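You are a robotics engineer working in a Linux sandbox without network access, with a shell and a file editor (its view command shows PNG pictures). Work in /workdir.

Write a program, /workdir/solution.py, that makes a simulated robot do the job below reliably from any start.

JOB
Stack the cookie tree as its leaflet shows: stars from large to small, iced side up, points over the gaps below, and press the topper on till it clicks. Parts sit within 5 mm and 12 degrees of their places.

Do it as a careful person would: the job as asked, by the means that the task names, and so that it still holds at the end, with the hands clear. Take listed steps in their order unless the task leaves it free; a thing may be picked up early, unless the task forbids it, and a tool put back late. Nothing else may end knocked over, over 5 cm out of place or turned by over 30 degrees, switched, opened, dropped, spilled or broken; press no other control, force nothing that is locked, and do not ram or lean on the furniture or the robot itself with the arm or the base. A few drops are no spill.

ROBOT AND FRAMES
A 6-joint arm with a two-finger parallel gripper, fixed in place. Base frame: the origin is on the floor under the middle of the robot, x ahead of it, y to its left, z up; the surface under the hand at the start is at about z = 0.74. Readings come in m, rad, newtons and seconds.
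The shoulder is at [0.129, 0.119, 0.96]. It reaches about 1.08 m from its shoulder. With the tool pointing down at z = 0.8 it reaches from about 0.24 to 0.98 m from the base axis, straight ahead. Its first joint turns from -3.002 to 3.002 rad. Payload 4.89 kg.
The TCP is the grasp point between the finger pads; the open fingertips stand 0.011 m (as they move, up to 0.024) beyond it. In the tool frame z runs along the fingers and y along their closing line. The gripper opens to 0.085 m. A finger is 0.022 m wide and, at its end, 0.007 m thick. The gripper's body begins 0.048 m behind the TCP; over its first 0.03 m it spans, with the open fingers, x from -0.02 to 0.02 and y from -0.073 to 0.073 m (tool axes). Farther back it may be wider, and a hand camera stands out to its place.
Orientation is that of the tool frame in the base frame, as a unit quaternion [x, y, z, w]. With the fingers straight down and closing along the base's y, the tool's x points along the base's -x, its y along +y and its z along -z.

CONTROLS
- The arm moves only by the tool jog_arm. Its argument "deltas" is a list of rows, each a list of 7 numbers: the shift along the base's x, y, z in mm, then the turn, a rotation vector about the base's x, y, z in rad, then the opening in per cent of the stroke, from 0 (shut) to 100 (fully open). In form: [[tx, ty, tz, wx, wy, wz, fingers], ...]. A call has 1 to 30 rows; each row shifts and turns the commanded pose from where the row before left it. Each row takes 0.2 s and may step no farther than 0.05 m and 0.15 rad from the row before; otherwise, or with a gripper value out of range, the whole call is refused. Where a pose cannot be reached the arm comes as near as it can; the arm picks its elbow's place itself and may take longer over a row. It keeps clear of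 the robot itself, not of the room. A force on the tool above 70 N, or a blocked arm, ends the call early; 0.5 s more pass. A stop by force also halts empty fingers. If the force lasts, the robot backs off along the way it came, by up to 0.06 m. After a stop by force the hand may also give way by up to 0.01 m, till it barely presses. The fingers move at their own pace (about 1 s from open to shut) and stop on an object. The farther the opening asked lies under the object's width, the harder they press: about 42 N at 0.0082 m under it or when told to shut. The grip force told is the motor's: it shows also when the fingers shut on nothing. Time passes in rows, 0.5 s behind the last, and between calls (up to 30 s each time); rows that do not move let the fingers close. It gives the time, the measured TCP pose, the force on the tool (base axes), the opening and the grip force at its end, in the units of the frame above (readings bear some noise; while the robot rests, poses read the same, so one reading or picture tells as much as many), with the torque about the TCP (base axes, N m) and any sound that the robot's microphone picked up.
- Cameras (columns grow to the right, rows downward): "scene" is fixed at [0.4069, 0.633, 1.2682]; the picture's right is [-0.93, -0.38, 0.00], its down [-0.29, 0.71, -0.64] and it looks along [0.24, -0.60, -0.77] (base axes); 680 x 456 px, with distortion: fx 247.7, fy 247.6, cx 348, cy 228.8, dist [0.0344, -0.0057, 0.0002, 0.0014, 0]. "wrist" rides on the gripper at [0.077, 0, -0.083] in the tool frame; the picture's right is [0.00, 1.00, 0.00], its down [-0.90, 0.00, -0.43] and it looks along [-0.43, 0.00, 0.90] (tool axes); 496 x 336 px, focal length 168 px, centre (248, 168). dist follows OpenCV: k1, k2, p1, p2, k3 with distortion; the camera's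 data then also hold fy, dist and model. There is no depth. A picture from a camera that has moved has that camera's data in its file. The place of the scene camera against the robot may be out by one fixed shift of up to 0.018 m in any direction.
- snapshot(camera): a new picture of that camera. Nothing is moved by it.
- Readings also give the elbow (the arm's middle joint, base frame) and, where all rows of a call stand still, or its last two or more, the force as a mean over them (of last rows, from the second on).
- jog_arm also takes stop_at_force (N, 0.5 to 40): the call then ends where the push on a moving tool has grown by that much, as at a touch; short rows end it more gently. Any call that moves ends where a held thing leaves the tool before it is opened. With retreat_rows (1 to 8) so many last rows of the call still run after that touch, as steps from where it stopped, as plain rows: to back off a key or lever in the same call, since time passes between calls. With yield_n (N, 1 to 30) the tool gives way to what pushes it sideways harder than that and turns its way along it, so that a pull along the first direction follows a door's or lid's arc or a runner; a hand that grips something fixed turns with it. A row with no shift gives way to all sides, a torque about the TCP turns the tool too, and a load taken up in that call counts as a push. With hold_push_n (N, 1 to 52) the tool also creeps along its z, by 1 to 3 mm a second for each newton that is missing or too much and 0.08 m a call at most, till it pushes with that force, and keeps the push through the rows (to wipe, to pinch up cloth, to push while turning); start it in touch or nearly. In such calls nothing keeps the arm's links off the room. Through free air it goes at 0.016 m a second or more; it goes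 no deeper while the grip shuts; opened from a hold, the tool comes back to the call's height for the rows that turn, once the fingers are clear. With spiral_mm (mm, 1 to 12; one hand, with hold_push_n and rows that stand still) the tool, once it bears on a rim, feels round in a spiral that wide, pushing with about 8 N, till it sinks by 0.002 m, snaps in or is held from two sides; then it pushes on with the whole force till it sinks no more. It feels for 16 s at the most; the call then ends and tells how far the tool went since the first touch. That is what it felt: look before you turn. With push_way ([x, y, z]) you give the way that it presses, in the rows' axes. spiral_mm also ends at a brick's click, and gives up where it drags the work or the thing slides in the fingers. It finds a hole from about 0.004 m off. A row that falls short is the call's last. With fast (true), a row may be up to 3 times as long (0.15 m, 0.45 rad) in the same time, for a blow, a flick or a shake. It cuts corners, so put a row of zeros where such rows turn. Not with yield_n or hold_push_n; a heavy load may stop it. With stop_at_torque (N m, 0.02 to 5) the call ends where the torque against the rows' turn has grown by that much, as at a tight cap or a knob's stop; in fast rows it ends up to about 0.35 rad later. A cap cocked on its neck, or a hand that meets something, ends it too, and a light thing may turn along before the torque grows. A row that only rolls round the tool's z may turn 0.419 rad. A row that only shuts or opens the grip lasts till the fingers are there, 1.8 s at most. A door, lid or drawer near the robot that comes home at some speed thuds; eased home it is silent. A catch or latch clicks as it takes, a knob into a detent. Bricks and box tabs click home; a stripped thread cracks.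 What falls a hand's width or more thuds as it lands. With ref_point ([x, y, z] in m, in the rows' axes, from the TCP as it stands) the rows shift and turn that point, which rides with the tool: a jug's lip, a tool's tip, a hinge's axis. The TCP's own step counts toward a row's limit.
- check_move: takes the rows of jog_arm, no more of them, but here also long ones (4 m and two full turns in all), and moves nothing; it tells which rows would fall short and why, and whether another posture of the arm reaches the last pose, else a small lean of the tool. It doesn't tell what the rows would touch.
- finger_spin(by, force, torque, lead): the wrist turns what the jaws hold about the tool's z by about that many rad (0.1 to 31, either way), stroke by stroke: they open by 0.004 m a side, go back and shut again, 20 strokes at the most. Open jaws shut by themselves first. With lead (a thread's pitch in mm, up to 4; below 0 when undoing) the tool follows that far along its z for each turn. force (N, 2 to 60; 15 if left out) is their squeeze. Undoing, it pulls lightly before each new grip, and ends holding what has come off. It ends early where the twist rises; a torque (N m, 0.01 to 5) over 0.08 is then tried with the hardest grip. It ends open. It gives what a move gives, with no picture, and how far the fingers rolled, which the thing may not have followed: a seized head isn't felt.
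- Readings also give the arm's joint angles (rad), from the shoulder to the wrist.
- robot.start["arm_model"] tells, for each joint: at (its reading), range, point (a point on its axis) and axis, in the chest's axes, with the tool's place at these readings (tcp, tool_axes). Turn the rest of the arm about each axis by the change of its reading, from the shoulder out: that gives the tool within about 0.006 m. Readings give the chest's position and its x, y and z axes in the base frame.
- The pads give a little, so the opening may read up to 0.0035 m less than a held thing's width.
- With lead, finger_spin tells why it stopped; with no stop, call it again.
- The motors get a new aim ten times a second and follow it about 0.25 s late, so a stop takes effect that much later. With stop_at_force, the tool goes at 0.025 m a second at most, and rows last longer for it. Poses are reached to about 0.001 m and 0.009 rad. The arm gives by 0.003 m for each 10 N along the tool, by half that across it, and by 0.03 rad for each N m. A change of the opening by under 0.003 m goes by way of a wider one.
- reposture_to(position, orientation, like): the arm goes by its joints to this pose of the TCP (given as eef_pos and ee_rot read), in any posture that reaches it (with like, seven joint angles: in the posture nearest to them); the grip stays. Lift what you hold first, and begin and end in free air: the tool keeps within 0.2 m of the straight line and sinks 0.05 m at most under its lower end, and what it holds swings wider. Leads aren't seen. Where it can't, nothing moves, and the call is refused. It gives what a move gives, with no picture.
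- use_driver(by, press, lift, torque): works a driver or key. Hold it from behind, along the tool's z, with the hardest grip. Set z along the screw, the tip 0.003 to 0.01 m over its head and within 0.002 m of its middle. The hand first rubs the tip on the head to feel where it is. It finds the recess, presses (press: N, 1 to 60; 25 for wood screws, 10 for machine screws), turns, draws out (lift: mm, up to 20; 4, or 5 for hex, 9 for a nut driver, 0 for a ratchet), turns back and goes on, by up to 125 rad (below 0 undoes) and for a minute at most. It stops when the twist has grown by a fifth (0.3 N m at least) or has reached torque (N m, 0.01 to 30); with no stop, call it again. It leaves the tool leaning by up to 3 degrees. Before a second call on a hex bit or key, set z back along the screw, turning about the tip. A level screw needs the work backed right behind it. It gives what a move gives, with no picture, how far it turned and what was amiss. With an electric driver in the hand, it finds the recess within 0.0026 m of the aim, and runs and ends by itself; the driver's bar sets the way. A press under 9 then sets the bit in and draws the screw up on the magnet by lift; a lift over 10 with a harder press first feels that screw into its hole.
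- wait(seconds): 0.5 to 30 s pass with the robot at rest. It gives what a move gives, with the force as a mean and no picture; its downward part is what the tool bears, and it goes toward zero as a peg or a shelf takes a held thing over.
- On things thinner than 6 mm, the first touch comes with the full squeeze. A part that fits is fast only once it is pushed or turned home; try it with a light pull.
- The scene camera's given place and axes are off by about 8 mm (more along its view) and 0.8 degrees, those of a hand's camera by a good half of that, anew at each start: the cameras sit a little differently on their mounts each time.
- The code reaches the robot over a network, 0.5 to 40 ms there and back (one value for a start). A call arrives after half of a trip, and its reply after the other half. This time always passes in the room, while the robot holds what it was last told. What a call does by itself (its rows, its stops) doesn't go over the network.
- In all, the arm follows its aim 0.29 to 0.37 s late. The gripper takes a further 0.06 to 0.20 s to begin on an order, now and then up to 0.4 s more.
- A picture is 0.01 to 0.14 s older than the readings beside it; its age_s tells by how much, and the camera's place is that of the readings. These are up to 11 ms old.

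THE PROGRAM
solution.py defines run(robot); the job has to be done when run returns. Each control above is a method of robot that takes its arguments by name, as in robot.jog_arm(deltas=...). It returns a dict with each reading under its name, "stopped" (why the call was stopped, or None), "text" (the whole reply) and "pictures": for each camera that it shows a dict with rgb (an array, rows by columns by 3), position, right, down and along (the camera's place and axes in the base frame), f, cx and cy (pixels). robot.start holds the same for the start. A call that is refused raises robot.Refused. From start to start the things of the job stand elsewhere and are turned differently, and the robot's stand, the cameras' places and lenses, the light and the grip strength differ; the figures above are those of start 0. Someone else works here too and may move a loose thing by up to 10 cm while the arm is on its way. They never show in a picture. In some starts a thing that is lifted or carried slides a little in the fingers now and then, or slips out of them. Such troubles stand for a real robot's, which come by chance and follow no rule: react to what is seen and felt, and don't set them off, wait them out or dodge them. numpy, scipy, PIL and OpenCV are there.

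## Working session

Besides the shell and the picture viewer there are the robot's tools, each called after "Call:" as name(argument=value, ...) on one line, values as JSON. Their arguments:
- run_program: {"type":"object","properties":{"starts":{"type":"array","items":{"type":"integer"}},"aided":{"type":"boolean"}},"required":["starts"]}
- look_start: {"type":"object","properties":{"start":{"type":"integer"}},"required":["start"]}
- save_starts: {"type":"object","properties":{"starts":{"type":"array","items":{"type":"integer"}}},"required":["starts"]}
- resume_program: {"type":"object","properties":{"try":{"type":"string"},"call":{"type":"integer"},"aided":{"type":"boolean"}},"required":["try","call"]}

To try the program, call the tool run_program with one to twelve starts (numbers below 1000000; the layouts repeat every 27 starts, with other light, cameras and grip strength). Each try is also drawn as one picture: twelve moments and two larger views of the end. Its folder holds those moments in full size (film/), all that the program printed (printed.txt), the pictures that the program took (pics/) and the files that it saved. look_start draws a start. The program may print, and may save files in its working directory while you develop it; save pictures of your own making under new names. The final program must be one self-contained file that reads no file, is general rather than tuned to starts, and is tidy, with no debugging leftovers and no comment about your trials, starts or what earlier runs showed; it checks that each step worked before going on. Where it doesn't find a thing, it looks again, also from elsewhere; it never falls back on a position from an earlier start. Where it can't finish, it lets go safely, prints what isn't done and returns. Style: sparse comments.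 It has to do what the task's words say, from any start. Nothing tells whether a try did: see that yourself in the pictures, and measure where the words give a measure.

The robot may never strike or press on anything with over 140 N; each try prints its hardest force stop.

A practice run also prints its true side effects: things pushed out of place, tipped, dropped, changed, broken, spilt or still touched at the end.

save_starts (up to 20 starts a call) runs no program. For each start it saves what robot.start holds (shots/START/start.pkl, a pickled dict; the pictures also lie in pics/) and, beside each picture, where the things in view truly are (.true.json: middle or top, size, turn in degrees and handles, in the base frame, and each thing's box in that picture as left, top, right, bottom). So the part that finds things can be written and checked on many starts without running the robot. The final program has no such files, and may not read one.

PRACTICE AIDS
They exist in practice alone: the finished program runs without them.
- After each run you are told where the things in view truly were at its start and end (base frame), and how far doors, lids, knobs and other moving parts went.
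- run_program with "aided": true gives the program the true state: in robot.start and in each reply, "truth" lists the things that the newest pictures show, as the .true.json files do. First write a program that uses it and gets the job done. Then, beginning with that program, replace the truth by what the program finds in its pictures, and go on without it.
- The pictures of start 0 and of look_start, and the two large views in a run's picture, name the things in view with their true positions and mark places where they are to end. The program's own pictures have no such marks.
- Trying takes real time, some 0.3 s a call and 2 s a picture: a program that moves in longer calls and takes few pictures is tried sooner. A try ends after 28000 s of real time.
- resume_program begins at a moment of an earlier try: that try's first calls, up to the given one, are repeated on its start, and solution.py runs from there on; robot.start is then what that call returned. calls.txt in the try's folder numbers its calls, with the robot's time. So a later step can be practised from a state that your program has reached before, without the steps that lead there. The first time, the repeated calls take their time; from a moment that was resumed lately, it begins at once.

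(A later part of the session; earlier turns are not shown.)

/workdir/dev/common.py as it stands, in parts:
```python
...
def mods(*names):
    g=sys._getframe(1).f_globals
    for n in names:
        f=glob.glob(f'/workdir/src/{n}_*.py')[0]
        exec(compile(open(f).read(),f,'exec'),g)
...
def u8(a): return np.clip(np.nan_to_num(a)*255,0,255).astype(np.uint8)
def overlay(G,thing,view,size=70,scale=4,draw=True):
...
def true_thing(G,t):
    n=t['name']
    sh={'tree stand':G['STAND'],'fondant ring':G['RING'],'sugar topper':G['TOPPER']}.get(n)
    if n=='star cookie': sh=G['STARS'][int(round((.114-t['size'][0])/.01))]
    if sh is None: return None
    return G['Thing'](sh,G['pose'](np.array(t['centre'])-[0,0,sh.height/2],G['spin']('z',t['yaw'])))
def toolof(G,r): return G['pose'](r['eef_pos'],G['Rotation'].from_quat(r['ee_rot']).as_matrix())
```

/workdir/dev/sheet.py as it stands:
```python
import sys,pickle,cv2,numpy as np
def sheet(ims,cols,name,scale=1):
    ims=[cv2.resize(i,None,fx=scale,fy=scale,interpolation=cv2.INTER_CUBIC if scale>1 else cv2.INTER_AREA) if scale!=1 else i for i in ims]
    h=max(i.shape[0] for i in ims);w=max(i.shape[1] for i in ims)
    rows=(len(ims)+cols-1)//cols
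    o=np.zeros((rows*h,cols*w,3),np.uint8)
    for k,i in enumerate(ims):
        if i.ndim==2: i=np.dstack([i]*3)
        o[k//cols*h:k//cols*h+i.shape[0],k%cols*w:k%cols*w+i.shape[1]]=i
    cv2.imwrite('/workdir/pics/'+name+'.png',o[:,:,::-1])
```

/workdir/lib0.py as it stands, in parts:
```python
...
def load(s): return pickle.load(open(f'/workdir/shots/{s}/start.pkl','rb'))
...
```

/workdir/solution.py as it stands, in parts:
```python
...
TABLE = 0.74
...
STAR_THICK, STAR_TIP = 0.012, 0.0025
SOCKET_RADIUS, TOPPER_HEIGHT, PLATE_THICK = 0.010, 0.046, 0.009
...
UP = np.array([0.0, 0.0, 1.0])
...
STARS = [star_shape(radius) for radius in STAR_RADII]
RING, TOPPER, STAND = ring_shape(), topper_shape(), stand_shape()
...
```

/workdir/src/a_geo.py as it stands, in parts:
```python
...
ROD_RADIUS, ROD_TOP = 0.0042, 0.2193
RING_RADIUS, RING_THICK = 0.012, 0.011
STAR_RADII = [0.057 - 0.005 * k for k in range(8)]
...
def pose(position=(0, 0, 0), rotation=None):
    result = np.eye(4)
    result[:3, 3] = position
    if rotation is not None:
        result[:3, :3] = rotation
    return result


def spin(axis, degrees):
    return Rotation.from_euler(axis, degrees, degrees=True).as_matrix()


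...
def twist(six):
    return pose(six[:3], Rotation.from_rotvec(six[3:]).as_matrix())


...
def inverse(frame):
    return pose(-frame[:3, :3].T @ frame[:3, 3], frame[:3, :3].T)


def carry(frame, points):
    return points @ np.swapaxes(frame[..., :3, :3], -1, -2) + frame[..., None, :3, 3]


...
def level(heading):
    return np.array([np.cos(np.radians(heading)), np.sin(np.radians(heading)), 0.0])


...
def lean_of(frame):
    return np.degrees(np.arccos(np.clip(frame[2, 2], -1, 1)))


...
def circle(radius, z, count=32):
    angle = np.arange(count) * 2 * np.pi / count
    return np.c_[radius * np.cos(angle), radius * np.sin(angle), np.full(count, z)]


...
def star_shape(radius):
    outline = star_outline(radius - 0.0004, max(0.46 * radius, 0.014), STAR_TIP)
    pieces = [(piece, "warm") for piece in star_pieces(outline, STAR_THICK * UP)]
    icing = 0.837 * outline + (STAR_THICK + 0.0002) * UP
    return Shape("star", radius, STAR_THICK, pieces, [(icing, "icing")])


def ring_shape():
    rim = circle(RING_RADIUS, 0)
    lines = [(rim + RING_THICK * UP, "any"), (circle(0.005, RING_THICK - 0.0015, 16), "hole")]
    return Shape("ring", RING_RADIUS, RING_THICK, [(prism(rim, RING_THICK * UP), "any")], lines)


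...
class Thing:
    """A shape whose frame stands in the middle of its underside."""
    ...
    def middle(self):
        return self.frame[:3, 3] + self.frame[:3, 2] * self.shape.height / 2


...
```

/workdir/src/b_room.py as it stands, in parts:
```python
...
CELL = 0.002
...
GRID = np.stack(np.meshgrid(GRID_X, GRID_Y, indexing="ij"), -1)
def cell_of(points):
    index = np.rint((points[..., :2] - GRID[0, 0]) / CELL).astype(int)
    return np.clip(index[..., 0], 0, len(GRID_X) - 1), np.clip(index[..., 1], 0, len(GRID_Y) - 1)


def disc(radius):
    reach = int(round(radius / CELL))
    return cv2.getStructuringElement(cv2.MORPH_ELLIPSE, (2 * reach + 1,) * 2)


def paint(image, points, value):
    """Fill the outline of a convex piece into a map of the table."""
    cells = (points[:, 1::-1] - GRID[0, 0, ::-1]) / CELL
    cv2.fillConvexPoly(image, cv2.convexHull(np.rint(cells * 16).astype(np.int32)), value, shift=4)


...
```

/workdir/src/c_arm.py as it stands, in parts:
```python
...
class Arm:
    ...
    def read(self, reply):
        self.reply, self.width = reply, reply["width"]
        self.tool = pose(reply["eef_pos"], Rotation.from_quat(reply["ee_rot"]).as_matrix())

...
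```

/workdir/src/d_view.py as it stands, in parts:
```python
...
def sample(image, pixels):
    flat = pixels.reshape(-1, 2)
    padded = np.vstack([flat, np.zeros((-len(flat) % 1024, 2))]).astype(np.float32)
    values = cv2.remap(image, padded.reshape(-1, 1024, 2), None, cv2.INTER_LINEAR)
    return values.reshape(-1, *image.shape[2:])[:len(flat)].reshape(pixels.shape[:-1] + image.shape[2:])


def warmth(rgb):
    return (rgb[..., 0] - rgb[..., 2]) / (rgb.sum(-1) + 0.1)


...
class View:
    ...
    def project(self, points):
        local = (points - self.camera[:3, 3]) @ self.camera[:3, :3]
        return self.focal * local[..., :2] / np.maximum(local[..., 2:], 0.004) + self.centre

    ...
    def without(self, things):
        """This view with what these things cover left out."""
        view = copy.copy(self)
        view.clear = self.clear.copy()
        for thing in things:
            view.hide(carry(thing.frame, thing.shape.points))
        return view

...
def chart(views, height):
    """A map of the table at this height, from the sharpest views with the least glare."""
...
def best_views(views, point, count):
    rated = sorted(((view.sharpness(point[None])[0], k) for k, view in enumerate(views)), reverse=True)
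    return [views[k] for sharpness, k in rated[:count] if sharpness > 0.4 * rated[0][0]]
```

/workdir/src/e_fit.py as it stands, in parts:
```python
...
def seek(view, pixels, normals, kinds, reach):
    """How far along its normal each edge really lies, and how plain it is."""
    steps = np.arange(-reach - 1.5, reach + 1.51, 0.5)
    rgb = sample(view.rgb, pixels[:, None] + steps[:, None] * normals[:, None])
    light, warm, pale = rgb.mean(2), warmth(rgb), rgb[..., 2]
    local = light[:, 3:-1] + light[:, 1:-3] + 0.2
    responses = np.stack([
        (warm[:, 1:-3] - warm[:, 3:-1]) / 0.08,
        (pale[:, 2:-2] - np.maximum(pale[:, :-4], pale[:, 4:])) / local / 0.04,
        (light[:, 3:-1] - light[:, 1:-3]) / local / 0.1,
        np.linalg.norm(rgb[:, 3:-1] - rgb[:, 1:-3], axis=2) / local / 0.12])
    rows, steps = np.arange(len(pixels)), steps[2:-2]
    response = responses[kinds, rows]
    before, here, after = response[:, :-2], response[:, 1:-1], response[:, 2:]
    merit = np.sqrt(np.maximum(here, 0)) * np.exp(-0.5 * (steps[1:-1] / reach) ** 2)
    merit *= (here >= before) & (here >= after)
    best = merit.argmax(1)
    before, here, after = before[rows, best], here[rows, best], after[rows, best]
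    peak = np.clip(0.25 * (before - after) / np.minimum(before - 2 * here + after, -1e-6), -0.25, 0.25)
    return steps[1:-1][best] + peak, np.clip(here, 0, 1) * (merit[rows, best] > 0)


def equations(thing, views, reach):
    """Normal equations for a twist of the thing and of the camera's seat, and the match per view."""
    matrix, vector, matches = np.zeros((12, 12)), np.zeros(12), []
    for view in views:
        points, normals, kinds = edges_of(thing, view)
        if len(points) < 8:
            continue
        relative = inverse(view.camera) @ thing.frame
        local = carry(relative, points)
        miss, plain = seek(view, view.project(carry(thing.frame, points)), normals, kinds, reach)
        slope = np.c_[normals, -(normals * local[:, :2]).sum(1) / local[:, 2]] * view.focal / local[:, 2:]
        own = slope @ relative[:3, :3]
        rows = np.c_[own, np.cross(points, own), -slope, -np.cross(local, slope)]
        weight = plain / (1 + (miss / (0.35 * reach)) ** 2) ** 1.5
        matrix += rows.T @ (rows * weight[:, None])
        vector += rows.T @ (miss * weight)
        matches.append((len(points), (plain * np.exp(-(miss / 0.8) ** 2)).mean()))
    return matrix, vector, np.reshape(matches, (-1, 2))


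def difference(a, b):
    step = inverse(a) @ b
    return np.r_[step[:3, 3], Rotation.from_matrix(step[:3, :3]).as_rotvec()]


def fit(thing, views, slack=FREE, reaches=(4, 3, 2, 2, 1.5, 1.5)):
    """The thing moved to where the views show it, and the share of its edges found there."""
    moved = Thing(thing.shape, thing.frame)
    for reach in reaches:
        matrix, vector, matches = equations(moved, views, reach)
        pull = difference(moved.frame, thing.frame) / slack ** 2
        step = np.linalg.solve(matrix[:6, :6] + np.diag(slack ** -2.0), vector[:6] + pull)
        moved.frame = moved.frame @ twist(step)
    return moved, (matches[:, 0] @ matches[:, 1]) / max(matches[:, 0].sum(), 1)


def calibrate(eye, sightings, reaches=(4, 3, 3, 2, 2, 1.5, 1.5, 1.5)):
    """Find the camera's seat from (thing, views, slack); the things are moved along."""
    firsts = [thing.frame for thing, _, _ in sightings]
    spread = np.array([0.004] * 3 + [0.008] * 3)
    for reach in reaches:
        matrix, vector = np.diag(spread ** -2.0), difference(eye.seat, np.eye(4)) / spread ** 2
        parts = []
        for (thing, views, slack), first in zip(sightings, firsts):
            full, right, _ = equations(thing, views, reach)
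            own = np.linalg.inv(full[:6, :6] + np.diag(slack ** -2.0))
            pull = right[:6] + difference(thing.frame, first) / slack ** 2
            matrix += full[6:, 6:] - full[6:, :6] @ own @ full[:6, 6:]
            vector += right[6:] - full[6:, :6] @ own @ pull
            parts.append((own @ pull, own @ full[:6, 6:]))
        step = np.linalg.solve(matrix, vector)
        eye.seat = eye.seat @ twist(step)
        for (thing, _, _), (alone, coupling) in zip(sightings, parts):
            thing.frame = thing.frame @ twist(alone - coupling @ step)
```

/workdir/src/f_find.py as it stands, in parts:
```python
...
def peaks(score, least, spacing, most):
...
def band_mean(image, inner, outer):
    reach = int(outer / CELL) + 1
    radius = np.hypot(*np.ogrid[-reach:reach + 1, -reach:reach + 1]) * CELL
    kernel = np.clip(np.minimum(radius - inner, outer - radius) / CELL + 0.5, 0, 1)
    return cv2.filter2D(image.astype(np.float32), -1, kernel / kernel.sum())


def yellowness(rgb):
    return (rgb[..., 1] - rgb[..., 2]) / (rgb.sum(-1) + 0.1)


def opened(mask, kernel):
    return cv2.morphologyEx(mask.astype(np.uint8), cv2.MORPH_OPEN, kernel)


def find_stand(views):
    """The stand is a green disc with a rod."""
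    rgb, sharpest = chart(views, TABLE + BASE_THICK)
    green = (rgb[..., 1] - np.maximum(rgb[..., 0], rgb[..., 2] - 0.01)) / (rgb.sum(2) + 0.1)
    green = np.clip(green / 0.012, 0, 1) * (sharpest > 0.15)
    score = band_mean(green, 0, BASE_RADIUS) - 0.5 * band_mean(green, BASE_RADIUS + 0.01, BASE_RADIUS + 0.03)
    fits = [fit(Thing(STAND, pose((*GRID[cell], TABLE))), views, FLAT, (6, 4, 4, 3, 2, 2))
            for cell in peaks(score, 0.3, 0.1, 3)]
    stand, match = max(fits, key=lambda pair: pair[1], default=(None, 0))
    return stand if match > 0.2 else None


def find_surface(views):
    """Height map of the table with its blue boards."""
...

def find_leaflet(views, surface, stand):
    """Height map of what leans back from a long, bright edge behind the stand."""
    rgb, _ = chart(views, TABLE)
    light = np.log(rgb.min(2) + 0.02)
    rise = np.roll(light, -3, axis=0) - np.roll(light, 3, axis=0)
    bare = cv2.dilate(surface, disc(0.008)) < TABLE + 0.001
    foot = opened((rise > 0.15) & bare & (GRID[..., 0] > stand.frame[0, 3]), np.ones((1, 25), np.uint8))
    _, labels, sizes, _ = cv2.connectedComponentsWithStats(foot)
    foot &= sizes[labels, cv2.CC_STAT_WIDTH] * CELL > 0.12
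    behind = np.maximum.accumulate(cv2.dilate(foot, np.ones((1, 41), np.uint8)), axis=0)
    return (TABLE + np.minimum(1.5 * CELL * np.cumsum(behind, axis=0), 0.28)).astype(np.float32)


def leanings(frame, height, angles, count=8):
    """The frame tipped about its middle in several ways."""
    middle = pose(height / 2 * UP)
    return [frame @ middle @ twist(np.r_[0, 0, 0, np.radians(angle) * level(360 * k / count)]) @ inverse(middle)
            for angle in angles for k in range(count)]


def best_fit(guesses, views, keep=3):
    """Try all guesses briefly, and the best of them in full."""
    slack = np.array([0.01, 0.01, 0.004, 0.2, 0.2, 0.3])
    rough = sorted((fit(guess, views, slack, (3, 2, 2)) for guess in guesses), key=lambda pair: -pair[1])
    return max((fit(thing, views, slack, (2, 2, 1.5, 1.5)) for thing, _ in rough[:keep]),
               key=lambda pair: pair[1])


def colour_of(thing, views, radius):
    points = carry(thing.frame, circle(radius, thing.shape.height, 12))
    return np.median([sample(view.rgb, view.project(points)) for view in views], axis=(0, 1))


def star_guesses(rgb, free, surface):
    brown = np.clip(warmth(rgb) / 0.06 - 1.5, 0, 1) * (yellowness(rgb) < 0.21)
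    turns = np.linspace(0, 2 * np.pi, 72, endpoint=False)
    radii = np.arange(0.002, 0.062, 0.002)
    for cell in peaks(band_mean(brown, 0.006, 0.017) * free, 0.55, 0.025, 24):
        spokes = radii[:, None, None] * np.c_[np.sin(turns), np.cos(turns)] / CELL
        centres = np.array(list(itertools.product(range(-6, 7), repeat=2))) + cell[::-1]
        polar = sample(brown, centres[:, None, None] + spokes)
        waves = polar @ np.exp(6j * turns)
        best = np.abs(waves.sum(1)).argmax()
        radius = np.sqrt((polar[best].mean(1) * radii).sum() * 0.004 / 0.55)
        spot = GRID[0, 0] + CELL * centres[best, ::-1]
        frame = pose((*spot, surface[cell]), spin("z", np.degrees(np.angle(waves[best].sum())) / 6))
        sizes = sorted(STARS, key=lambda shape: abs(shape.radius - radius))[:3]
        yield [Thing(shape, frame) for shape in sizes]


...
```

View /workdir/pics/s3.png

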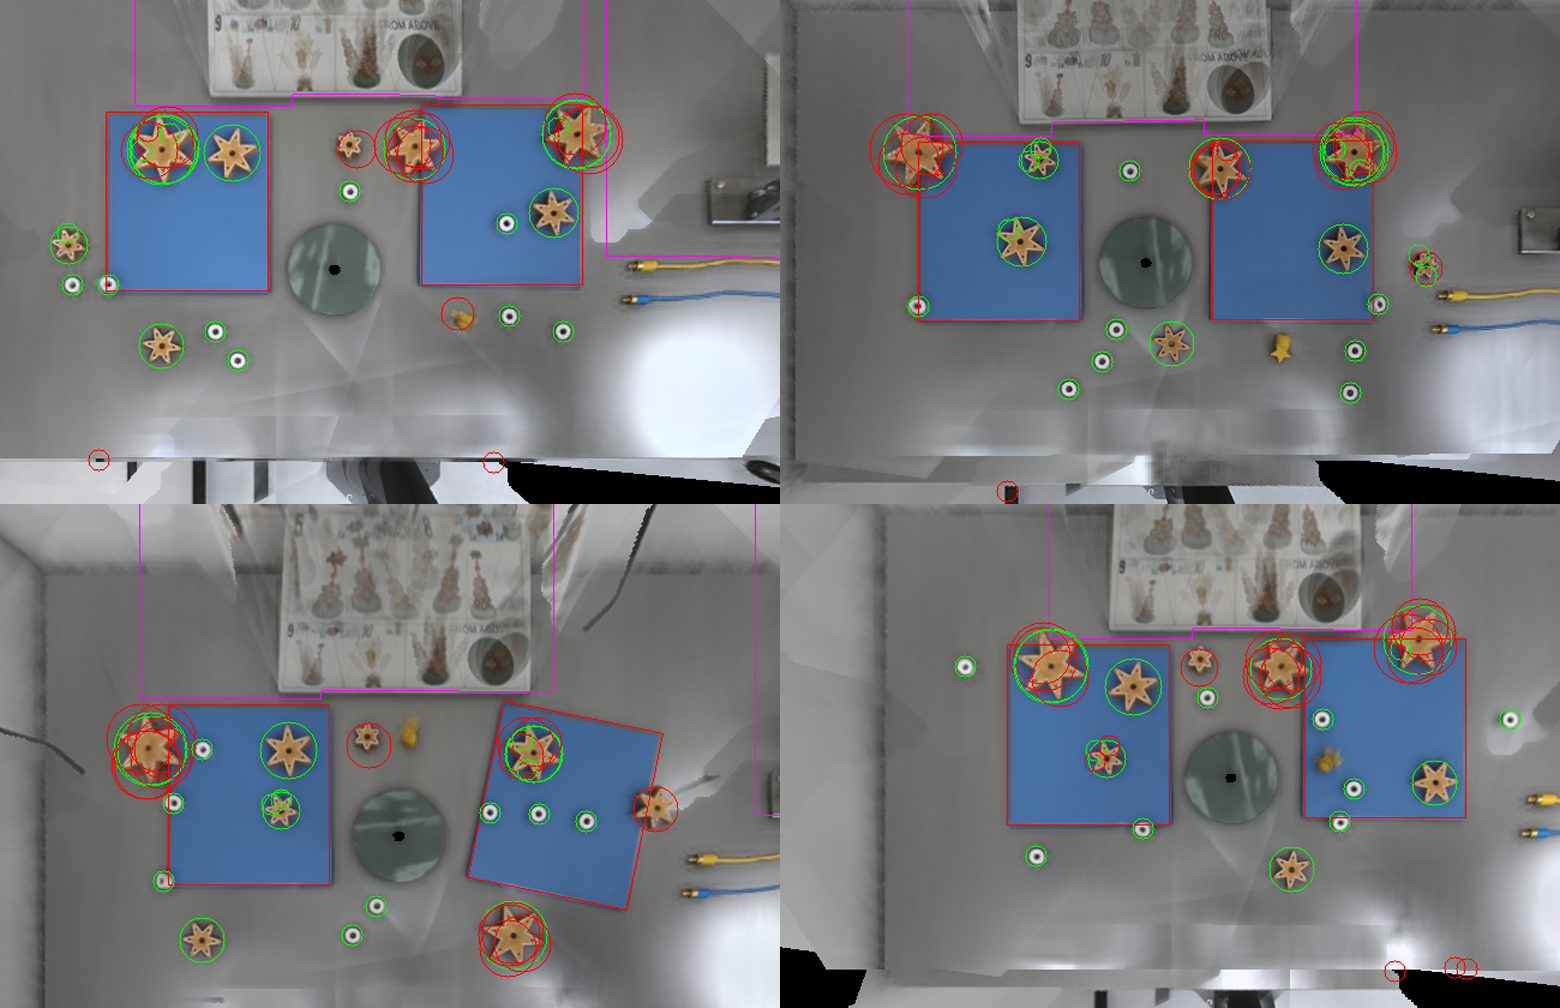

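```bash
cd /workdir && python3 - <<'E'
s=open('src/f_find.py').read()
a=s.index("def find_leaflet"); b=s.index("def leanings")
s=s[:a]+'''def find_leaflet(views, stand):
    """Height map of the leaflet, which leans back from a long pale edge behind the stand."""
    rgb, _ = chart(views, TABLE)
    light = np.log(rgb.min(2) + 0.02)
    ahead, aside = (GRID - stand.frame[:2, 3]).transpose(2, 0, 1)
    steel = np.median(light[(np.abs(warmth(rgb)) < 0.05) & (np.abs(ahead - 0.1) < 0.06) & (np.abs(aside) < 0.5)])
    beyond = np.roll(light, -3, axis=0)
    foot = (beyond - np.roll(light, 3, axis=0) > 0.12) & (beyond > steel + 0.15) & (ahead > 0.1)
    count, labels, sizes, _ = cv2.connectedComponentsWithStats(opened(foot, np.ones((1, 15), np.uint8)))
    long = [k for k in range(1, count) if sizes[k, cv2.CC_STAT_WIDTH] * CELL > 0.2
            and np.abs(aside[labels == k]).min() < 0.1]
    if long:
        foot = labels == min(long, key=lambda k: sizes[k, cv2.CC_STAT_TOP])
    else:
        foot = (ahead > 0.24) & (np.abs(aside) < 0.22)
    behind = np.maximum.accumulate(cv2.dilate(foot.astype(np.uint8), np.ones((1, 21), np.uint8)), axis=0)
    return (TABLE + np.minimum(1.5 * CELL * np.cumsum(behind, axis=0), 0.28)).astype(np.float32)


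'''+s[b:]
a=s.index("def star_guesses")
s=s[:a]+'''def star_template(shape, yaw):
    mask = np.zeros((4 * 71, 4 * 71), np.uint8)
    for piece, _ in shape.pieces:
        cells = 4 * (piece @ spin("z", yaw).T)[:, 1::-1] / CELL + 141.5
        cv2.fillConvexPoly(mask, cv2.convexHull(np.rint(cells).astype(np.int32)), 1)
    inside = cv2.resize(mask.astype(np.float32), (71, 71), interpolation=cv2.INTER_AREA)
    around = cv2.dilate(inside, disc(0.012)) - cv2.dilate(inside, disc(0.002))
    return inside / inside.sum() - around / around.sum()


STAR_TEMPLATES = [[(yaw, star_template(shape, yaw)) for yaw in range(0, 60, 6)] for shape in STARS]


def star_guesses(rgb, surface, cell):
    brown = np.clip(warmth(rgb) / 0.05 - 1, 0, 1).astype(np.float32)
    patch = cv2.getRectSubPix(brown, (101, 101), (float(cell[1]), float(cell[0])))
    rated = []
    for shape, templates in zip(STARS, STAR_TEMPLATES):
        scores = np.array([cv2.matchTemplate(patch, template, cv2.TM_CCORR) for _, template in templates])
        turn, row, column = np.unravel_index(scores.argmax(), scores.shape)
        spot = GRID[cell] + CELL * np.array([row - 15, column - 15])
        frame = pose((*spot, surface[cell_of(spot)]), spin("z", templates[turn][0]))
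        rated.append((scores.max(), Thing(shape, frame)))
    return [thing for score, thing in sorted(rated, key=lambda pair: -pair[0])[:3] if score > 0.4]


def topper_guesses(spot):
    upright = [pose(spot, spin("z", yaw)) for yaw in range(0, 180, 30)]
    lying = [pose(spot + SOCKET_RADIUS * UP, spin("ZYZ", [yaw, 95, roll])) @ pose(-0.022 * UP)
             for yaw in range(0, 360, 30) for roll in (0, 60, 120)]
    return [Thing(TOPPER, frame) for frame in upright + lying]


def settle_on(guesses, views):
    """The best fit near these guesses, also leaning as on the edge of a board."""
    thing, match = best_fit(guesses, views)
    if match < 0.75 and thing.shape.kind != "topper":
        first = next(guess for guess in guesses if guess.shape is thing.shape)
        frames = leanings(first.frame, first.shape.height, [30 if thing.shape is RING else 8])
        thing, match = best_fit([thing] + [Thing(thing.shape, frame) for frame in frames], views)
    return thing, match


def is_real(thing, match, views):
    if not views or match < (0.55 if thing.shape is RING else 0.4):
        return False
    if thing.shape is RING:
        rim, hole = colour_of(thing, views, 0.0088), colour_of(thing, views, 0.002)
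        return abs(warmth(rim)) < 0.06 and rim.mean() > max(0.35, 1.15 * hole.mean())
    colour = np.median([sample(view.rgb, view.project(thing.middle + circle(0.007, 0, 12))) for view in views], (0, 1))
    return warmth(colour) > 0.1 and (yellowness(colour) > 0.2) == (thing.shape is TOPPER)


def find_parts(views, surface, area, known):
    """Stars, rings and the topper in this area of the table, other than the known things."""
    smooth = cv2.GaussianBlur(surface, (0, 0), 4)
    rgb, sharpest = chart(views, smooth + STAR_THICK)
    area = (area & (sharpest > 0.25)).astype(np.uint8)
    found = []

    def cover(thing):
        for piece, _ in thing.shape.pieces:
            paint(area, carry(thing.frame, piece), 0)

    def consider(guesses):
        nearest = best_views(views, guesses[0].middle, 4) if guesses else []
        if nearest:
            thing, match = settle_on(guesses, nearest)
            if is_real(thing, match, nearest) and all(
                    np.linalg.norm(thing.middle - other.middle) > 0.015 for other in known + found):
                found.append(thing)
                cover(thing)

    for thing in known:
        cover(thing)
    brown = (warmth(rgb) > 0.1) & (yellowness(rgb) < 0.21)
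    for cell in peaks(band_mean(brown * area, 0.005, 0.015), 0.5, 0.02, 40):
        if area[cell] and not any(np.linalg.norm(GRID[cell] - star.middle[:2]) < star.shape.radius for star in found):
            consider(star_guesses(rgb, smooth, cell))
    pale = rgb.min(2)
    rim = band_mean(pale, 0.006, 0.011)
    score = (2 * rim - band_mean(pale, -1, 0.004) - band_mean(pale, 0.014, 0.019)) / (rim + 0.1)
    white = (np.abs(band_mean(warmth(rgb), 0.006, 0.011)) < 0.08) & (rim > 0.35)
    for cell in peaks(score * area * white, 0.15, 0.018, 16):
        consider([Thing(RING, pose((*GRID[cell], smooth[cell])))])
    if not any(thing.shape is TOPPER for thing in known):
        yellow = np.clip(yellowness(chart(views, smooth + 0.018)[0]) / 0.1 - 1.4, 0, 1)
        for cell in peaks((band_mean(yellow, -1, 0.012) - 2 * band_mean(yellow, 0.04, 0.05)) * area, 0.25, 0.04, 3):
            consider(topper_guesses(np.append(GRID[cell], smooth[cell])))
    return found
'''
open('src/f_find.py','w').write(s)
E
cat > dev/t4.py <<'E'
from common import *
mods('a','b','d','e','f'); G=globals()
ims=[]
_real=is_real
def is_real(th,m,vs):
    r=_real(th,m,vs); th.q=m
    if not r and m>.3: print('  rej',th.shape.kind,th.middle.round(3),'%.2f'%m)
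    return r
for s in (0,4,15,22):
    L=pickle.load(open(f'/workdir/runs/008_start{s}/L.pkl','rb'))
    eye=Eye(L[0][2],toolof(G,L[0][1])); V=[View(eye,l[2],.085) for l in L[:14]]
    t0=time.time()
    stand=find_stand(V[:1])
    calibrate(eye,[(stand,V,FLAT)],(6,4,4,3,3,2,2,1.5))
    W=[v.without([stand]) for v in V]
    surf=find_surface(W); leaf=find_leaflet(W,stand)
    im=u8(chart(W,.752)[0]).copy()
    for m,c in ((surf>.741,(255,0,0)),(leaf>.741,(255,0,255))): cv2.drawContours(im,cv2.findContours(m.astype(np.uint8),cv2.RETR_LIST,cv2.CHAIN_APPROX_NONE)[0],-1,c,1)
    free=(leaf<.741)&(np.linalg.norm(GRID-stand.frame[:2,3],axis=2)>.08)&(GRID[...,0]>.28)
    o=[]
    F=find_parts(W,surf,free,[])
    for th in F:
        tr=min(L[0][3],key=lambda t:np.linalg.norm(t['centre']-th.middle)); e=np.linalg.norm(th.middle-tr['centre'])*1000
        o.append('%s%d q%.2f l%d'%(th.shape.kind[0],round(2000*th.shape.radius),th.q,lean_of(th.frame))+('(%d l%d e%.1f)'%(tr['size'][0]*1000,tr['tilt'],e) if e<15 else ''))
        i,j=cell_of(th.middle); cv2.circle(im,(int(j),int(i)),int(th.shape.radius/CELL)+3,(0,255,0),1)
    print(s,len(o),'%.1fs'%(time.time()-t0),' '.join(o))
    calibrate(eye,[(stand,V,FLAT)]+[(t,best_views(W,t.middle,6),FREE) for t in F],(2,2,1.5,1.5));print((difference(np.eye(4),eye.seat)-difference(np.eye(4),pickle.load(open('dev/cal.pkl','rb'))[s][0]))*1000)
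    ims.append(im[100:520,150:800][::-1,::-1])
sheet(ims,2,'s3',1)
E
python3 dev/t4.py
```

```text
  rej ring [0.75  0.685 0.744] 0.47
  rej ring [0.886 0.561 0.753] 0.49
  rej ring [0.914 0.551 0.751] 0.44
  rej ring [0.917 0.515 0.753] 0.47
  rej ring [0.713 0.69  0.747] 0.49
  rej topper [ 0.695 -0.278  0.752] 0.43
0 17 10.0s s114 q0.82 l0(114 l0 e1.6) s94 q0.43 l5(94 l8 e2.1) s84 q0.81 l0(84 l0 e1.3) s104 q0.67 l0(104 l0 e1.4) s74 q0.76 l0(74 l0 e1.3) s54 q0.61 l3(54 l0 e0.5) s64 q0.61 l1(64 l0 e1.1) s44 q0.60 l1 r24 q0.86 l2(24 l0 e1.0) r24 q0.71 l4(24 l0 e1.6) r24 q0.68 l3(24 l0 e1.8) r24 q0.70 l2(24 l0 e1.5) r24 q0.82 l2(24 l0 e1.5) r24 q0.85 l3(24 l0 e1.2) r24 q0.86 l2(24 l0 e1.2) r24 q0.85 l2(24 l0 e1.2) t34 q0.74 l0
[ 0.0335  0.1939  0.1245  0.41   -0.2724 -0.1119]
  rej ring [ 0.713 -0.265  0.742] 0.45
  rej ring [0.893 0.361 0.75 ] 0.54
  rej ring [0.644 0.568 0.75 ] 0.34
  rej ring [ 0.679 -0.28   0.739] 0.48
  rej ring [0.33  0.187 0.747] 0.33
4 18 8.8s s74 q0.78 l1(74 l0 e1.4) s84 q0.79 l0(84 l0 e0.9) s94 q0.75 l0(94 l0 e1.5) s114 q0.67 l0(114 l0 e0.9) s104 q0.69 l0(104 l0 e1.5) s64 q0.62 l2(64 l0 e1.6) s54 q0.80 l0(54 l0 e1.0) s44 q0.52 l6 r24 q0.86 l1(24 l0 e1.3) r24 q0.88 l0(24 l0 e1.6) r24 q0.87 l1(24 l0 e1.5) r24 q0.84 l7(24 l0 e0.8) r24 q0.84 l1(24 l0 e1.6) r24 q0.88 l5(24 l0 e0.9) r24 q0.87 l1(24 l0 e1.1) r24 q0.65 l39(24 l29 e2.3) t34 q0.43 l96 t34 q0.44 l102
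[-0.1198  0.9106 -0.308   1.6601  0.0246  0.2481]
  rej ring [0.638 0.347 0.752] 0.50
  rej ring [0.646 0.331 0.752] 0.45
  rej ring [0.734 0.198 0.743] 0.43
  rej ring [0.619 0.351 0.752] 0.36
  rej ring [ 0.731 -0.119  0.75 ] 0.37
  rej ring [0.748 0.331 0.753] 0.40
  rej ring [ 0.603 -0.282  0.749] 0.38
  rej topper [ 0.545 -0.382  0.749] 0.39
15 16 10.1s s104 q0.63 l0(104 l0 e1.9) s114 q0.60 l5(114 l6 e0.9) s94 q0.77 l0(94 l0 e2.4) s84 q0.82 l0(84 l0 e0.7) s64 q0.56 l1(64 l0 e0.8) s54 q0.76 l1(54 l0 e0.8) s44 q0.58 l3 r24 q0.85 l2(24 l0 e2.1) r24 q0.79 l2(24 l0 e2.2) r24 q0.80 l3(24 l0 e2.1) r24 q0.87 l4(24 l0 e0.8) r24 q0.84 l1(24 l0 e0.8) r24 q0.84 l4(24 l0 e0.6) r24 q0.79 l3(24 l0 e0.5) r24 q0.79 l30(24 l32 e0.4) t34 q0.66 l2
[ 0.2453  0.7419 -0.3359  1.1036 -0.6324 -0.8681]
  rej ring [0.728 0.272 0.751] 0.44
  rej ring [0.71  0.273 0.755] 0.39
  rej ring [0.896 0.374 0.746] 0.43
  rej ring [0.86  0.38  0.753] 0.35
  rej ring [0.86  0.217 0.752] 0.37
  rej topper [ 0.645 -0.479  0.75 ] 0.40
22 17 9.4s s74 q0.73 l0(74 l0 e0.9) s84 q0.82 l0(84 l0 e2.1) s94 q0.58 l5(94 l5 e1.9) s114 q0.72 l0(114 l0 e1.9) s104 q0.63 l0(104 l0 e0.8) s64 q0.61 l2(64 l0 e0.6) s44 q0.54 l1 s54 q0.75 l1(54 l0 e1.5) r24 q0.80 l2(24 l0 e1.4) r24 q0.79 l3(24 l0 e1.3) r24 q0.78 l26(24 l28 e1.6) r24 q0.80 l3(24 l0 e1.6) r24 q0.81 l27(24 l31 e1.9) r24 q0.83 l3(24 l0 e1.4) r24 q0.85 l3(24 l0 e1.7) r24 q0.82 l3(24 l0 e1.4) t34 q0.62 l0
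[ 0.1768  0.82   -0.062   1.4219 -0.1388  0.1863]
```

```bash
cd /workdir && cat > dev/t5.py <<'E'
from common import *
mods('a','b','d','e','f'); G=globals()
cal=pickle.load(open('dev/cal.pkl','rb'))
def ld(s):
    L=pickle.load(open(f'/workdir/runs/008_start{s}/L.pkl','rb'))
    eye=Eye(L[0][2],toolof(G,L[0][1])); eye.seat=cal[s][0]
    return L,[View(eye,l[2],.085) for l in L]
ims=[]
L,V=ld(15)
t=[t for t in L[0][3] if t['size'][0]==.074][0]; th=true_thing(G,t)
for v in best_views(V[:14],th.middle,4): ims.append(overlay(G,th,v,60,5))
t=[t for t in L[0][3] if t['size'][0]==.064][0]; th=true_thing(G,t); vs=best_views(V,th.middle,2); th,q=fit(th,vs); print(q)
for v in vs: ims.append(overlay(G,th,v,75,4))
L,V=ld(4)
vs=best_views(V,np.array([.56,-.03,.75]),4)
th,q=settle_on(topper_guesses(np.array([.56,-.03,.74])),vs); print(q,th.frame)
for v in vs: ims.append(overlay(G,th,v,60,5))
sheet(ims,5,'s6')
E
python3 dev/t5.py
```

```text
0.6756789477121339
0.195361641960605 [[ 0.0583  0.0123 -0.9982  0.5808]
 [-0.0107 -0.9999 -0.013  -0.0306]
 [-0.9982  0.0115 -0.0582  0.7529]
 [ 0.      0.      0.      1.    ]]
```

View /workdir/pics/s6.png

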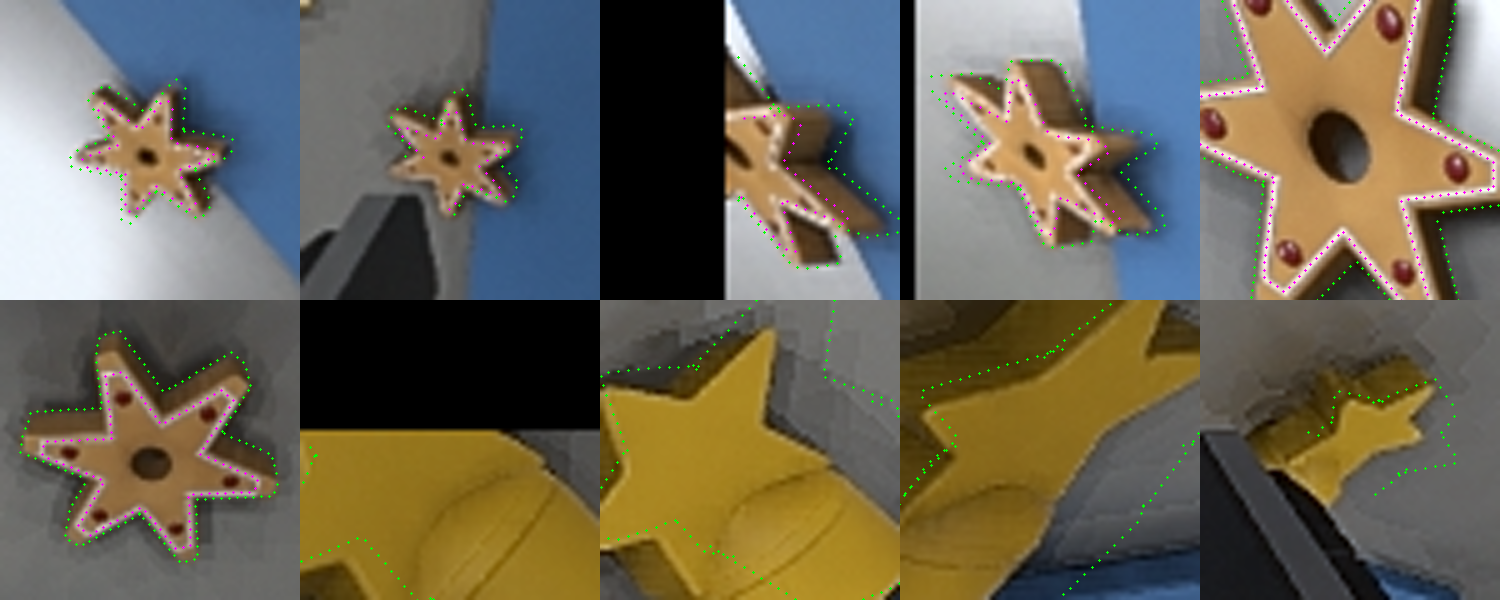

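```bash
cd /workdir && python3 - <<'E'
s=open('src/e_fit.py').read()
s=s.replace('''    steps = np.arange(-reach - 1.5, reach + 1.51, 0.5)
''','''    pitch = max(0.5, reach / 8)
    steps = pitch * np.arange(-round(reach / pitch) - 3, round(reach / pitch) + 4)
''')
s=s.replace('''    peak = np.clip(0.25 * (before - after) / np.minimum(before - 2 * here + after, -1e-6), -0.25, 0.25)
    return steps[1:-1][best] + peak,''','''    peak = np.clip(0.5 * (before - after) / np.minimum(before - 2 * here + after, -1e-6), -0.5, 0.5)
    return steps[1:-1][best] + pitch * peak,''')
s=s.replace('''        miss, plain = seek(view, view.project(carry(thing.frame, points)), normals, kinds, reach)
''','''        scale = view.focal / 1000 / max(np.median(local[:, 2]), 0.03)
        span = max(1.5, reach * scale)
        miss, plain = seek(view, view.project(carry(thing.frame, points)), normals, kinds, span)
''')
s=s.replace("(miss / (0.35 * reach))","(miss / (0.35 * span))").replace("np.exp(-(miss / 0.8) ** 2)","np.exp(-(miss / max(0.8, 0.6 * scale)) ** 2)")
s=s.replace("reaches=(4, 3, 2, 2, 1.5, 1.5)):\n    \"\"\"The thing moved to where the views show it, and the share of its edges found there.\"\"\"","reaches=(4, 3, 2, 2, 1, 1)):\n    \"\"\"The thing moved to where the views show it, and the share of its edges found there.\n\n    Each round looks for the edges within its reach, in millimetres.\n    \"\"\"")
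s=s.replace("reaches=(4, 3, 3, 2, 2, 1.5, 1.5, 1.5)","reaches=(2, 2, 1, 1)")
open('src/e_fit.py','w').write(s)
s=open('src/f_find.py').read()
s=s.replace("FLAT, (6, 4, 4, 3, 2, 2))","FLAT, (16, 12, 8, 6, 4, 3, 2))")
s=s.replace("slack, (3, 2, 2))","slack, (7, 5, 3))").replace("slack, (2, 2, 1.5, 1.5))","slack, (4, 3, 2, 2, 1, 1))")
a=s.index("def settle_on"); b=s.index("def is_real")
s=s[:a]+'''def settle_on(guesses, views):
    """The best fit near these guesses, also leaning as on the edge of a board."""
    thing, match = best_fit(guesses, views)
    if match < (0.75 if thing.shape is RING else 0.6) and thing.shape is not TOPPER:
        leaning = [Thing(guess.shape, frame) for guess in guesses for frame in
                   leanings(guess.frame, guess.shape.height, 30 if guess.shape is RING else 10)]
        thing, match = best_fit([thing] + leaning, views)
    return thing, match


'''+s[b:]
a=s.index("def leanings"); b=s.index("def best_fit")
s=s[:a]+'''def leanings(frame, height, angle):
    """The frame tipped about its middle in eight directions."""
    middle = pose(height / 2 * UP)
    tips = [twist(np.r_[0, 0, 0, np.radians(angle) * level(heading)]) for heading in range(0, 360, 45)]
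    return [frame @ middle @ tip @ inverse(middle) for tip in tips]


'''+s[b:]
open('src/f_find.py','w').write(s)
E
sed -i 's/(6,4,4,3,3,2,2,1.5)/(10,8,6,4,3,2,2,1)/; s/,(2,2,1.5,1.5))/)/; s/if not r and m>.3/if not r and m>.3 and th.shape is not RING/' dev/t4.py; python3 dev/t4.py
cat > dev/t6.py <<'E'
from common import *
mods('a','b','d','e','f'); G=globals()
cal=pickle.load(open('dev/cal.pkl','rb'))
acc={}
g=np.stack(np.meshgrid(np.arange(-.04,.04,.0002),np.arange(-.04,.04,.0002),indexing='ij'),-1)
for s in (0,4,15,22):
    L=pickle.load(open(f'/workdir/runs/008_start{s}/L.pkl','rb'))
    eye=Eye(L[0][2],toolof(G,L[0][1])); eye.seat=cal[s][0]
    V=[View(eye,l[2],.085) for l in L]
    T=[true_thing(G,t) for t in L[0][3] if .04<t['size'][0]<.08]
    if s==0: T.append(Thing(STARS[7],pose((.898,.217,.74),spin('z',-66))))
    if s==4: T.append(settle_on([Thing(STARS[7],pose((.695,-.277,.74),spin('z',y))) for y in range(0,60,10)],best_views(V,np.array([.695,-.277,.75]),3))[0])
    for th in T:
        vs=best_views(V,th.middle,4); th,q=settle_on([th],vs); print(s,th.shape.radius,'%.2f'%q,end='; ')
        if q<.45: continue
        for v in vs:
            for k in range(6):
                P=carry(th.frame@pose(rotation=spin('z',60*k)),np.dstack([g,np.full(g.shape[:2],.0122)]))
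                acc.setdefault(th.shape.radius,[]).append(sample(v.rgb,v.project(P)))
ims=[]
for R in sorted(acc):
    im=u8(np.median(acc[R],0)*1.2).copy(); sh=[x for x in STARS if x.radius==R][0]
    for lp,c in ((sh.lines[0][0],(255,0,255)),(sh.lines[0][0]/.837,(0,255,0))):
        for p in lp: cv2.circle(im,(int(p[1]/.0002+200.5),int(p[0]/.0002+200.5)),2,c,-1)
    ims.append(im)
sheet(ims,4,'s6')
E
python3 dev/t6.py
```

```text
  rej topper [ 0.695 -0.278  0.747] 0.39
0 17 11.4s s94 q0.52 l7(94 l8 e1.7) s84 q0.82 l0(84 l0 e1.2) s114 q0.82 l0(114 l0 e1.6) s104 q0.67 l0(104 l0 e1.3) s74 q0.76 l0(74 l0 e1.3) s54 q0.61 l3(54 l0 e0.7) s64 q0.61 l1(64 l0 e1.0) s44 q0.60 l0 r24 q0.86 l2(24 l0 e1.0) r24 q0.71 l3(24 l0 e1.5) r24 q0.69 l3(24 l0 e1.7) r24 q0.69 l2(24 l0 e1.5) r24 q0.83 l3(24 l0 e1.5) r24 q0.85 l3(24 l0 e1.2) r24 q0.86 l2(24 l0 e1.1) r24 q0.85 l2(24 l0 e1.1) t34 q0.75 l0
[ 0.032   0.1904  0.1164  0.3762 -0.2485 -0.0616]
  rej topper [ 0.643 -0.329  0.763] 0.43
4 17 8.9s s74 q0.78 l1(74 l0 e1.3) s84 q0.79 l0(84 l0 e0.8) s94 q0.76 l0(94 l0 e1.4) s114 q0.66 l0(114 l0 e1.1) s104 q0.69 l0(104 l0 e1.4) s64 q0.63 l2(64 l0 e1.7) s54 q0.81 l0(54 l0 e1.0) s44 q0.51 l7 r24 q0.86 l1(24 l0 e1.3) r24 q0.87 l1(24 l0 e1.6) r24 q0.87 l1(24 l0 e1.5) r24 q0.83 l7(24 l0 e0.8) r24 q0.84 l1(24 l0 e1.5) r24 q0.88 l5(24 l0 e0.8) r24 q0.87 l1(24 l0 e1.2) r24 q0.64 l39(24 l29 e2.4) t34 q0.44 l97
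[-0.1417  0.8963 -0.2815  1.6509  0.0572  0.2609]
  rej topper [ 0.544 -0.381  0.747] 0.39
15 17 11.2s s104 q0.63 l0(104 l0 e1.8) s74 q0.48 l15(74 l10 e1.2) s114 q0.60 l5(114 l6 e0.7) s94 q0.77 l0(94 l0 e2.3) s84 q0.81 l0(84 l0 e0.5) s64 q0.56 l1(64 l0 e0.6) s54 q0.76 l1(54 l0 e0.6) s44 q0.58 l3 r24 q0.79 l3(24 l0 e1.9) r24 q0.86 l3(24 l0 e1.9) r24 q0.81 l3(24 l0 e2.0) r24 q0.87 l4(24 l0 e0.7) r24 q0.83 l1(24 l0 e0.6) r24 q0.82 l4(24 l0 e0.6) r24 q0.87 l4(24 l0 e0.5) r24 q0.78 l30(24 l32 e0.3) t34 q0.67 l3
[ 0.2215  0.679  -0.2595  0.9711 -0.5805 -0.8772]
  rej topper [ 0.645 -0.48   0.75 ] 0.38
22 17 9.6s s74 q0.73 l0(74 l0 e0.9) s84 q0.82 l0(84 l0 e2.1) s94 q0.58 l5(94 l5 e1.8) s114 q0.72 l0(114 l0 e1.9) s104 q0.63 l0(104 l0 e0.7) s64 q0.61 l2(64 l0 e0.6) s44 q0.54 l1 s54 q0.74 l1(54 l0 e1.4) r24 q0.79 l2(24 l0 e1.5) r24 q0.79 l3(24 l0 e1.3) r24 q0.76 l23(24 l28 e1.4) r24 q0.81 l3(24 l0 e1.5) r24 q0.79 l26(24 l31 e1.9) r24 q0.83 l4(24 l0 e1.4) r24 q0.85 l3(24 l0 e1.7) r24 q0.83 l2(24 l0 e1.4) t34 q0.63 l0
[ 0.184   0.8462 -0.0731  1.4567 -0.1345  0.1822]
0 0.037000000000000005 0.83; 0 0.032 0.66; 0 0.027000000000000003 0.66; 0 0.022 0.67; 4 0.037000000000000005 0.83; 4 0.032 0.71; 4 0.027000000000000003 0.82; 4 0.022 0.62; 15 0.037000000000000005 0.66; 15 0.032 0.66; 15 0.027000000000000003 0.82; 22 0.037000000000000005 0.78; 22 0.032 0.61; 22 0.027000000000000003 0.77; 
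```

View /workdir/pics/s6.png

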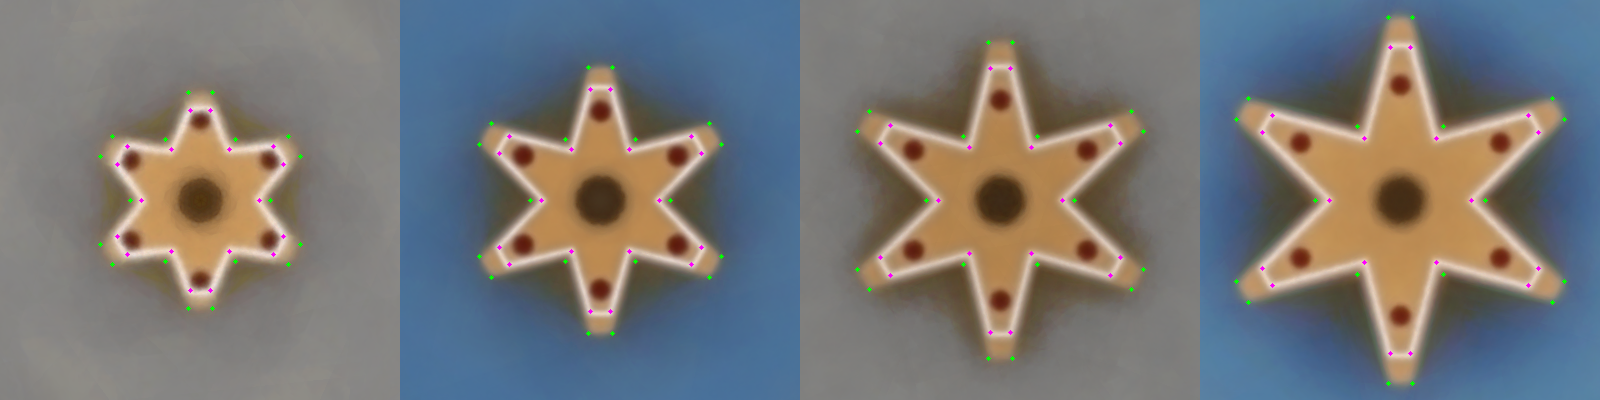

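```bash
cd /workdir && python3 - <<'E'
s=open('src/a_geo.py').read()
s=s.replace('''pieces, [(icing, "icing")])''','''pieces, [(icing, "icing"), (circle(HOLE_RADIUS, STAR_THICK, 16), "hole")])''')
s=s.replace("circle(0.005, RING_THICK - 0.0015, 16)","circle(HOLE_RADIUS, RING_THICK - 0.0015, 16)")
s=s.replace("RING_RADIUS, RING_THICK = 0.012, 0.011","RING_RADIUS, RING_THICK, HOLE_RADIUS = 0.012, 0.011, 0.005")
open('src/a_geo.py','w').write(s)
E
cat > dev/t7.py <<'E'
from common import *
mods('a','b','d','e','f'); G=globals()
cal=pickle.load(open('dev/cal.pkl','rb'))
D=[]
for s in (0,4,15,22):
    L=pickle.load(open(f'/workdir/runs/008_start{s}/L.pkl','rb'))
    eye=Eye(L[0][2],toolof(G,L[0][1])); eye.seat=cal[s][0]
    V=[View(eye,l[2],.085) for l in L]
    if s==4: V4=V
    for t in L[0][3]:
        vs=[v for v,l in zip(V,L) if l[0][0]=='part' and np.allclose(l[0][2],t['centre'])]
        if vs and t['tilt']==0:
            th,q=fit(true_thing(G,t),vs)
            if q>.55 and lean_of(th.frame)<4: D.append((t,th,vs[1:]))
def ev(name):
    R={}
    for t,th,vs in D:
        f,q=fit(th,vs); z=.748 if t['foot_top_z'][0]>.744 else .74
        R.setdefault((th.shape.kind,z),[]).append((q,(f.frame[2,3]-z)*1000,lean_of(f.frame)))
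    print(name,' | '.join('%s %s q%.2f dz%.2f+-%.2f l%.1f'%(k[0],k[1],np.mean(v,0)[0],np.mean(v,0)[1],np.std(v,0)[1],np.mean(v,0)[2]) for k,v in sorted(R.items())))
for eps in (.1,.5,1.,2.):
    def warmth(rgb): return (rgb[...,0]-rgb[...,2])/(rgb.sum(-1)+eps)*(1+eps)/1.1
    ev(eps)
for r0,rz,hr,hz in ((.012,.011,.005,.0095),(.0116,.011,.005,.0095),(.0116,.0108,.0055,.011),(.0116,.0108,.005,.0102),(.0118,.0106,.005,.0100)):
    RING.lines=[(circle(r0,rz),'any'),(circle(hr,hz,16),'hole')]; D2=D; ev((r0,rz,hr,hz))
eps=.5
ims=[]
for V in (V4[:14],V4[14:]):
    vs=[v for v in V if sample(v.clear,v.project(np.array([.56,-.03,.75])+circle(.03,0))).min()>.9]
    vs=best_views(vs,np.array([.56,-.03,.75]),4)
    th,q=settle_on(topper_guesses(np.array([.572,-.03,.74])),vs); print(q,th.middle,lean_of(th.frame))
    ims+=[overlay(G,th,v,*((40,7) if len(V)==14 else (140,2))) for v in vs]
sheet(ims,4,'s6')
E
python3 dev/t7.py
```

```text
0.1 ring 0.74 q0.83 dz-0.23+-0.37 l0.8 | ring 0.748 q0.88 dz-0.08+-0.33 l0.9 | star 0.74 q0.64 dz0.02+-0.32 l0.2 | star 0.748 q0.81 dz-0.02+-0.42 l0.1
0.5 ring 0.74 q0.83 dz-0.23+-0.37 l0.8 | ring 0.748 q0.88 dz-0.08+-0.33 l0.9 | star 0.74 q0.64 dz-0.01+-0.34 l0.2 | star 0.748 q0.80 dz-0.05+-0.41 l0.1
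1.0 ring 0.74 q0.83 dz-0.23+-0.37 l0.8 | ring 0.748 q0.88 dz-0.08+-0.33 l0.9 | star 0.74 q0.64 dz-0.04+-0.34 l0.2 | star 0.748 q0.80 dz-0.08+-0.41 l0.1
2.0 ring 0.74 q0.83 dz-0.23+-0.37 l0.8 | ring 0.748 q0.88 dz-0.08+-0.33 l0.9 | star 0.74 q0.63 dz-0.07+-0.34 l0.2 | star 0.748 q0.79 dz-0.11+-0.41 l0.2
(0.012, 0.011, 0.005, 0.0095) ring 0.74 q0.83 dz-0.23+-0.37 l0.8 | ring 0.748 q0.88 dz-0.08+-0.33 l0.9 | star 0.74 q0.63 dz-0.07+-0.34 l0.2 | star 0.748 q0.79 dz-0.11+-0.41 l0.2
(0.0116, 0.011, 0.005, 0.0095) ring 0.74 q0.78 dz-0.16+-0.36 l2.3 | ring 0.748 q0.82 dz-0.01+-0.32 l2.1 | star 0.74 q0.63 dz-0.07+-0.34 l0.2 | star 0.748 q0.79 dz-0.11+-0.41 l0.2
(0.0116, 0.0108, 0.0055, 0.011) ring 0.74 q0.73 dz-0.19+-0.37 l2.6 | ring 0.748 q0.76 dz0.01+-0.36 l2.5 | star 0.74 q0.63 dz-0.07+-0.34 l0.2 | star 0.748 q0.79 dz-0.11+-0.41 l0.2
(0.0116, 0.0108, 0.005, 0.0102) ring 0.74 q0.79 dz-0.20+-0.37 l2.4 | ring 0.748 q0.81 dz0.00+-0.34 l2.1 | star 0.74 q0.63 dz-0.07+-0.34 l0.2 | star 0.748 q0.79 dz-0.11+-0.41 l0.2
(0.0118, 0.0106, 0.005, 0.01) ring 0.74 q0.82 dz-0.09+-0.38 l1.5 | ring 0.748 q0.85 dz0.10+-0.32 l1.3 | star 0.74 q0.63 dz-0.07+-0.34 l0.2 | star 0.748 q0.79 dz-0.11+-0.41 l0.2
0.3011349333632453 [ 0.5717 -0.0306  0.7527] 97.49337790293998
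0.24097902551204226 [ 0.5725 -0.0275  0.7479] 101.93461737111079
```

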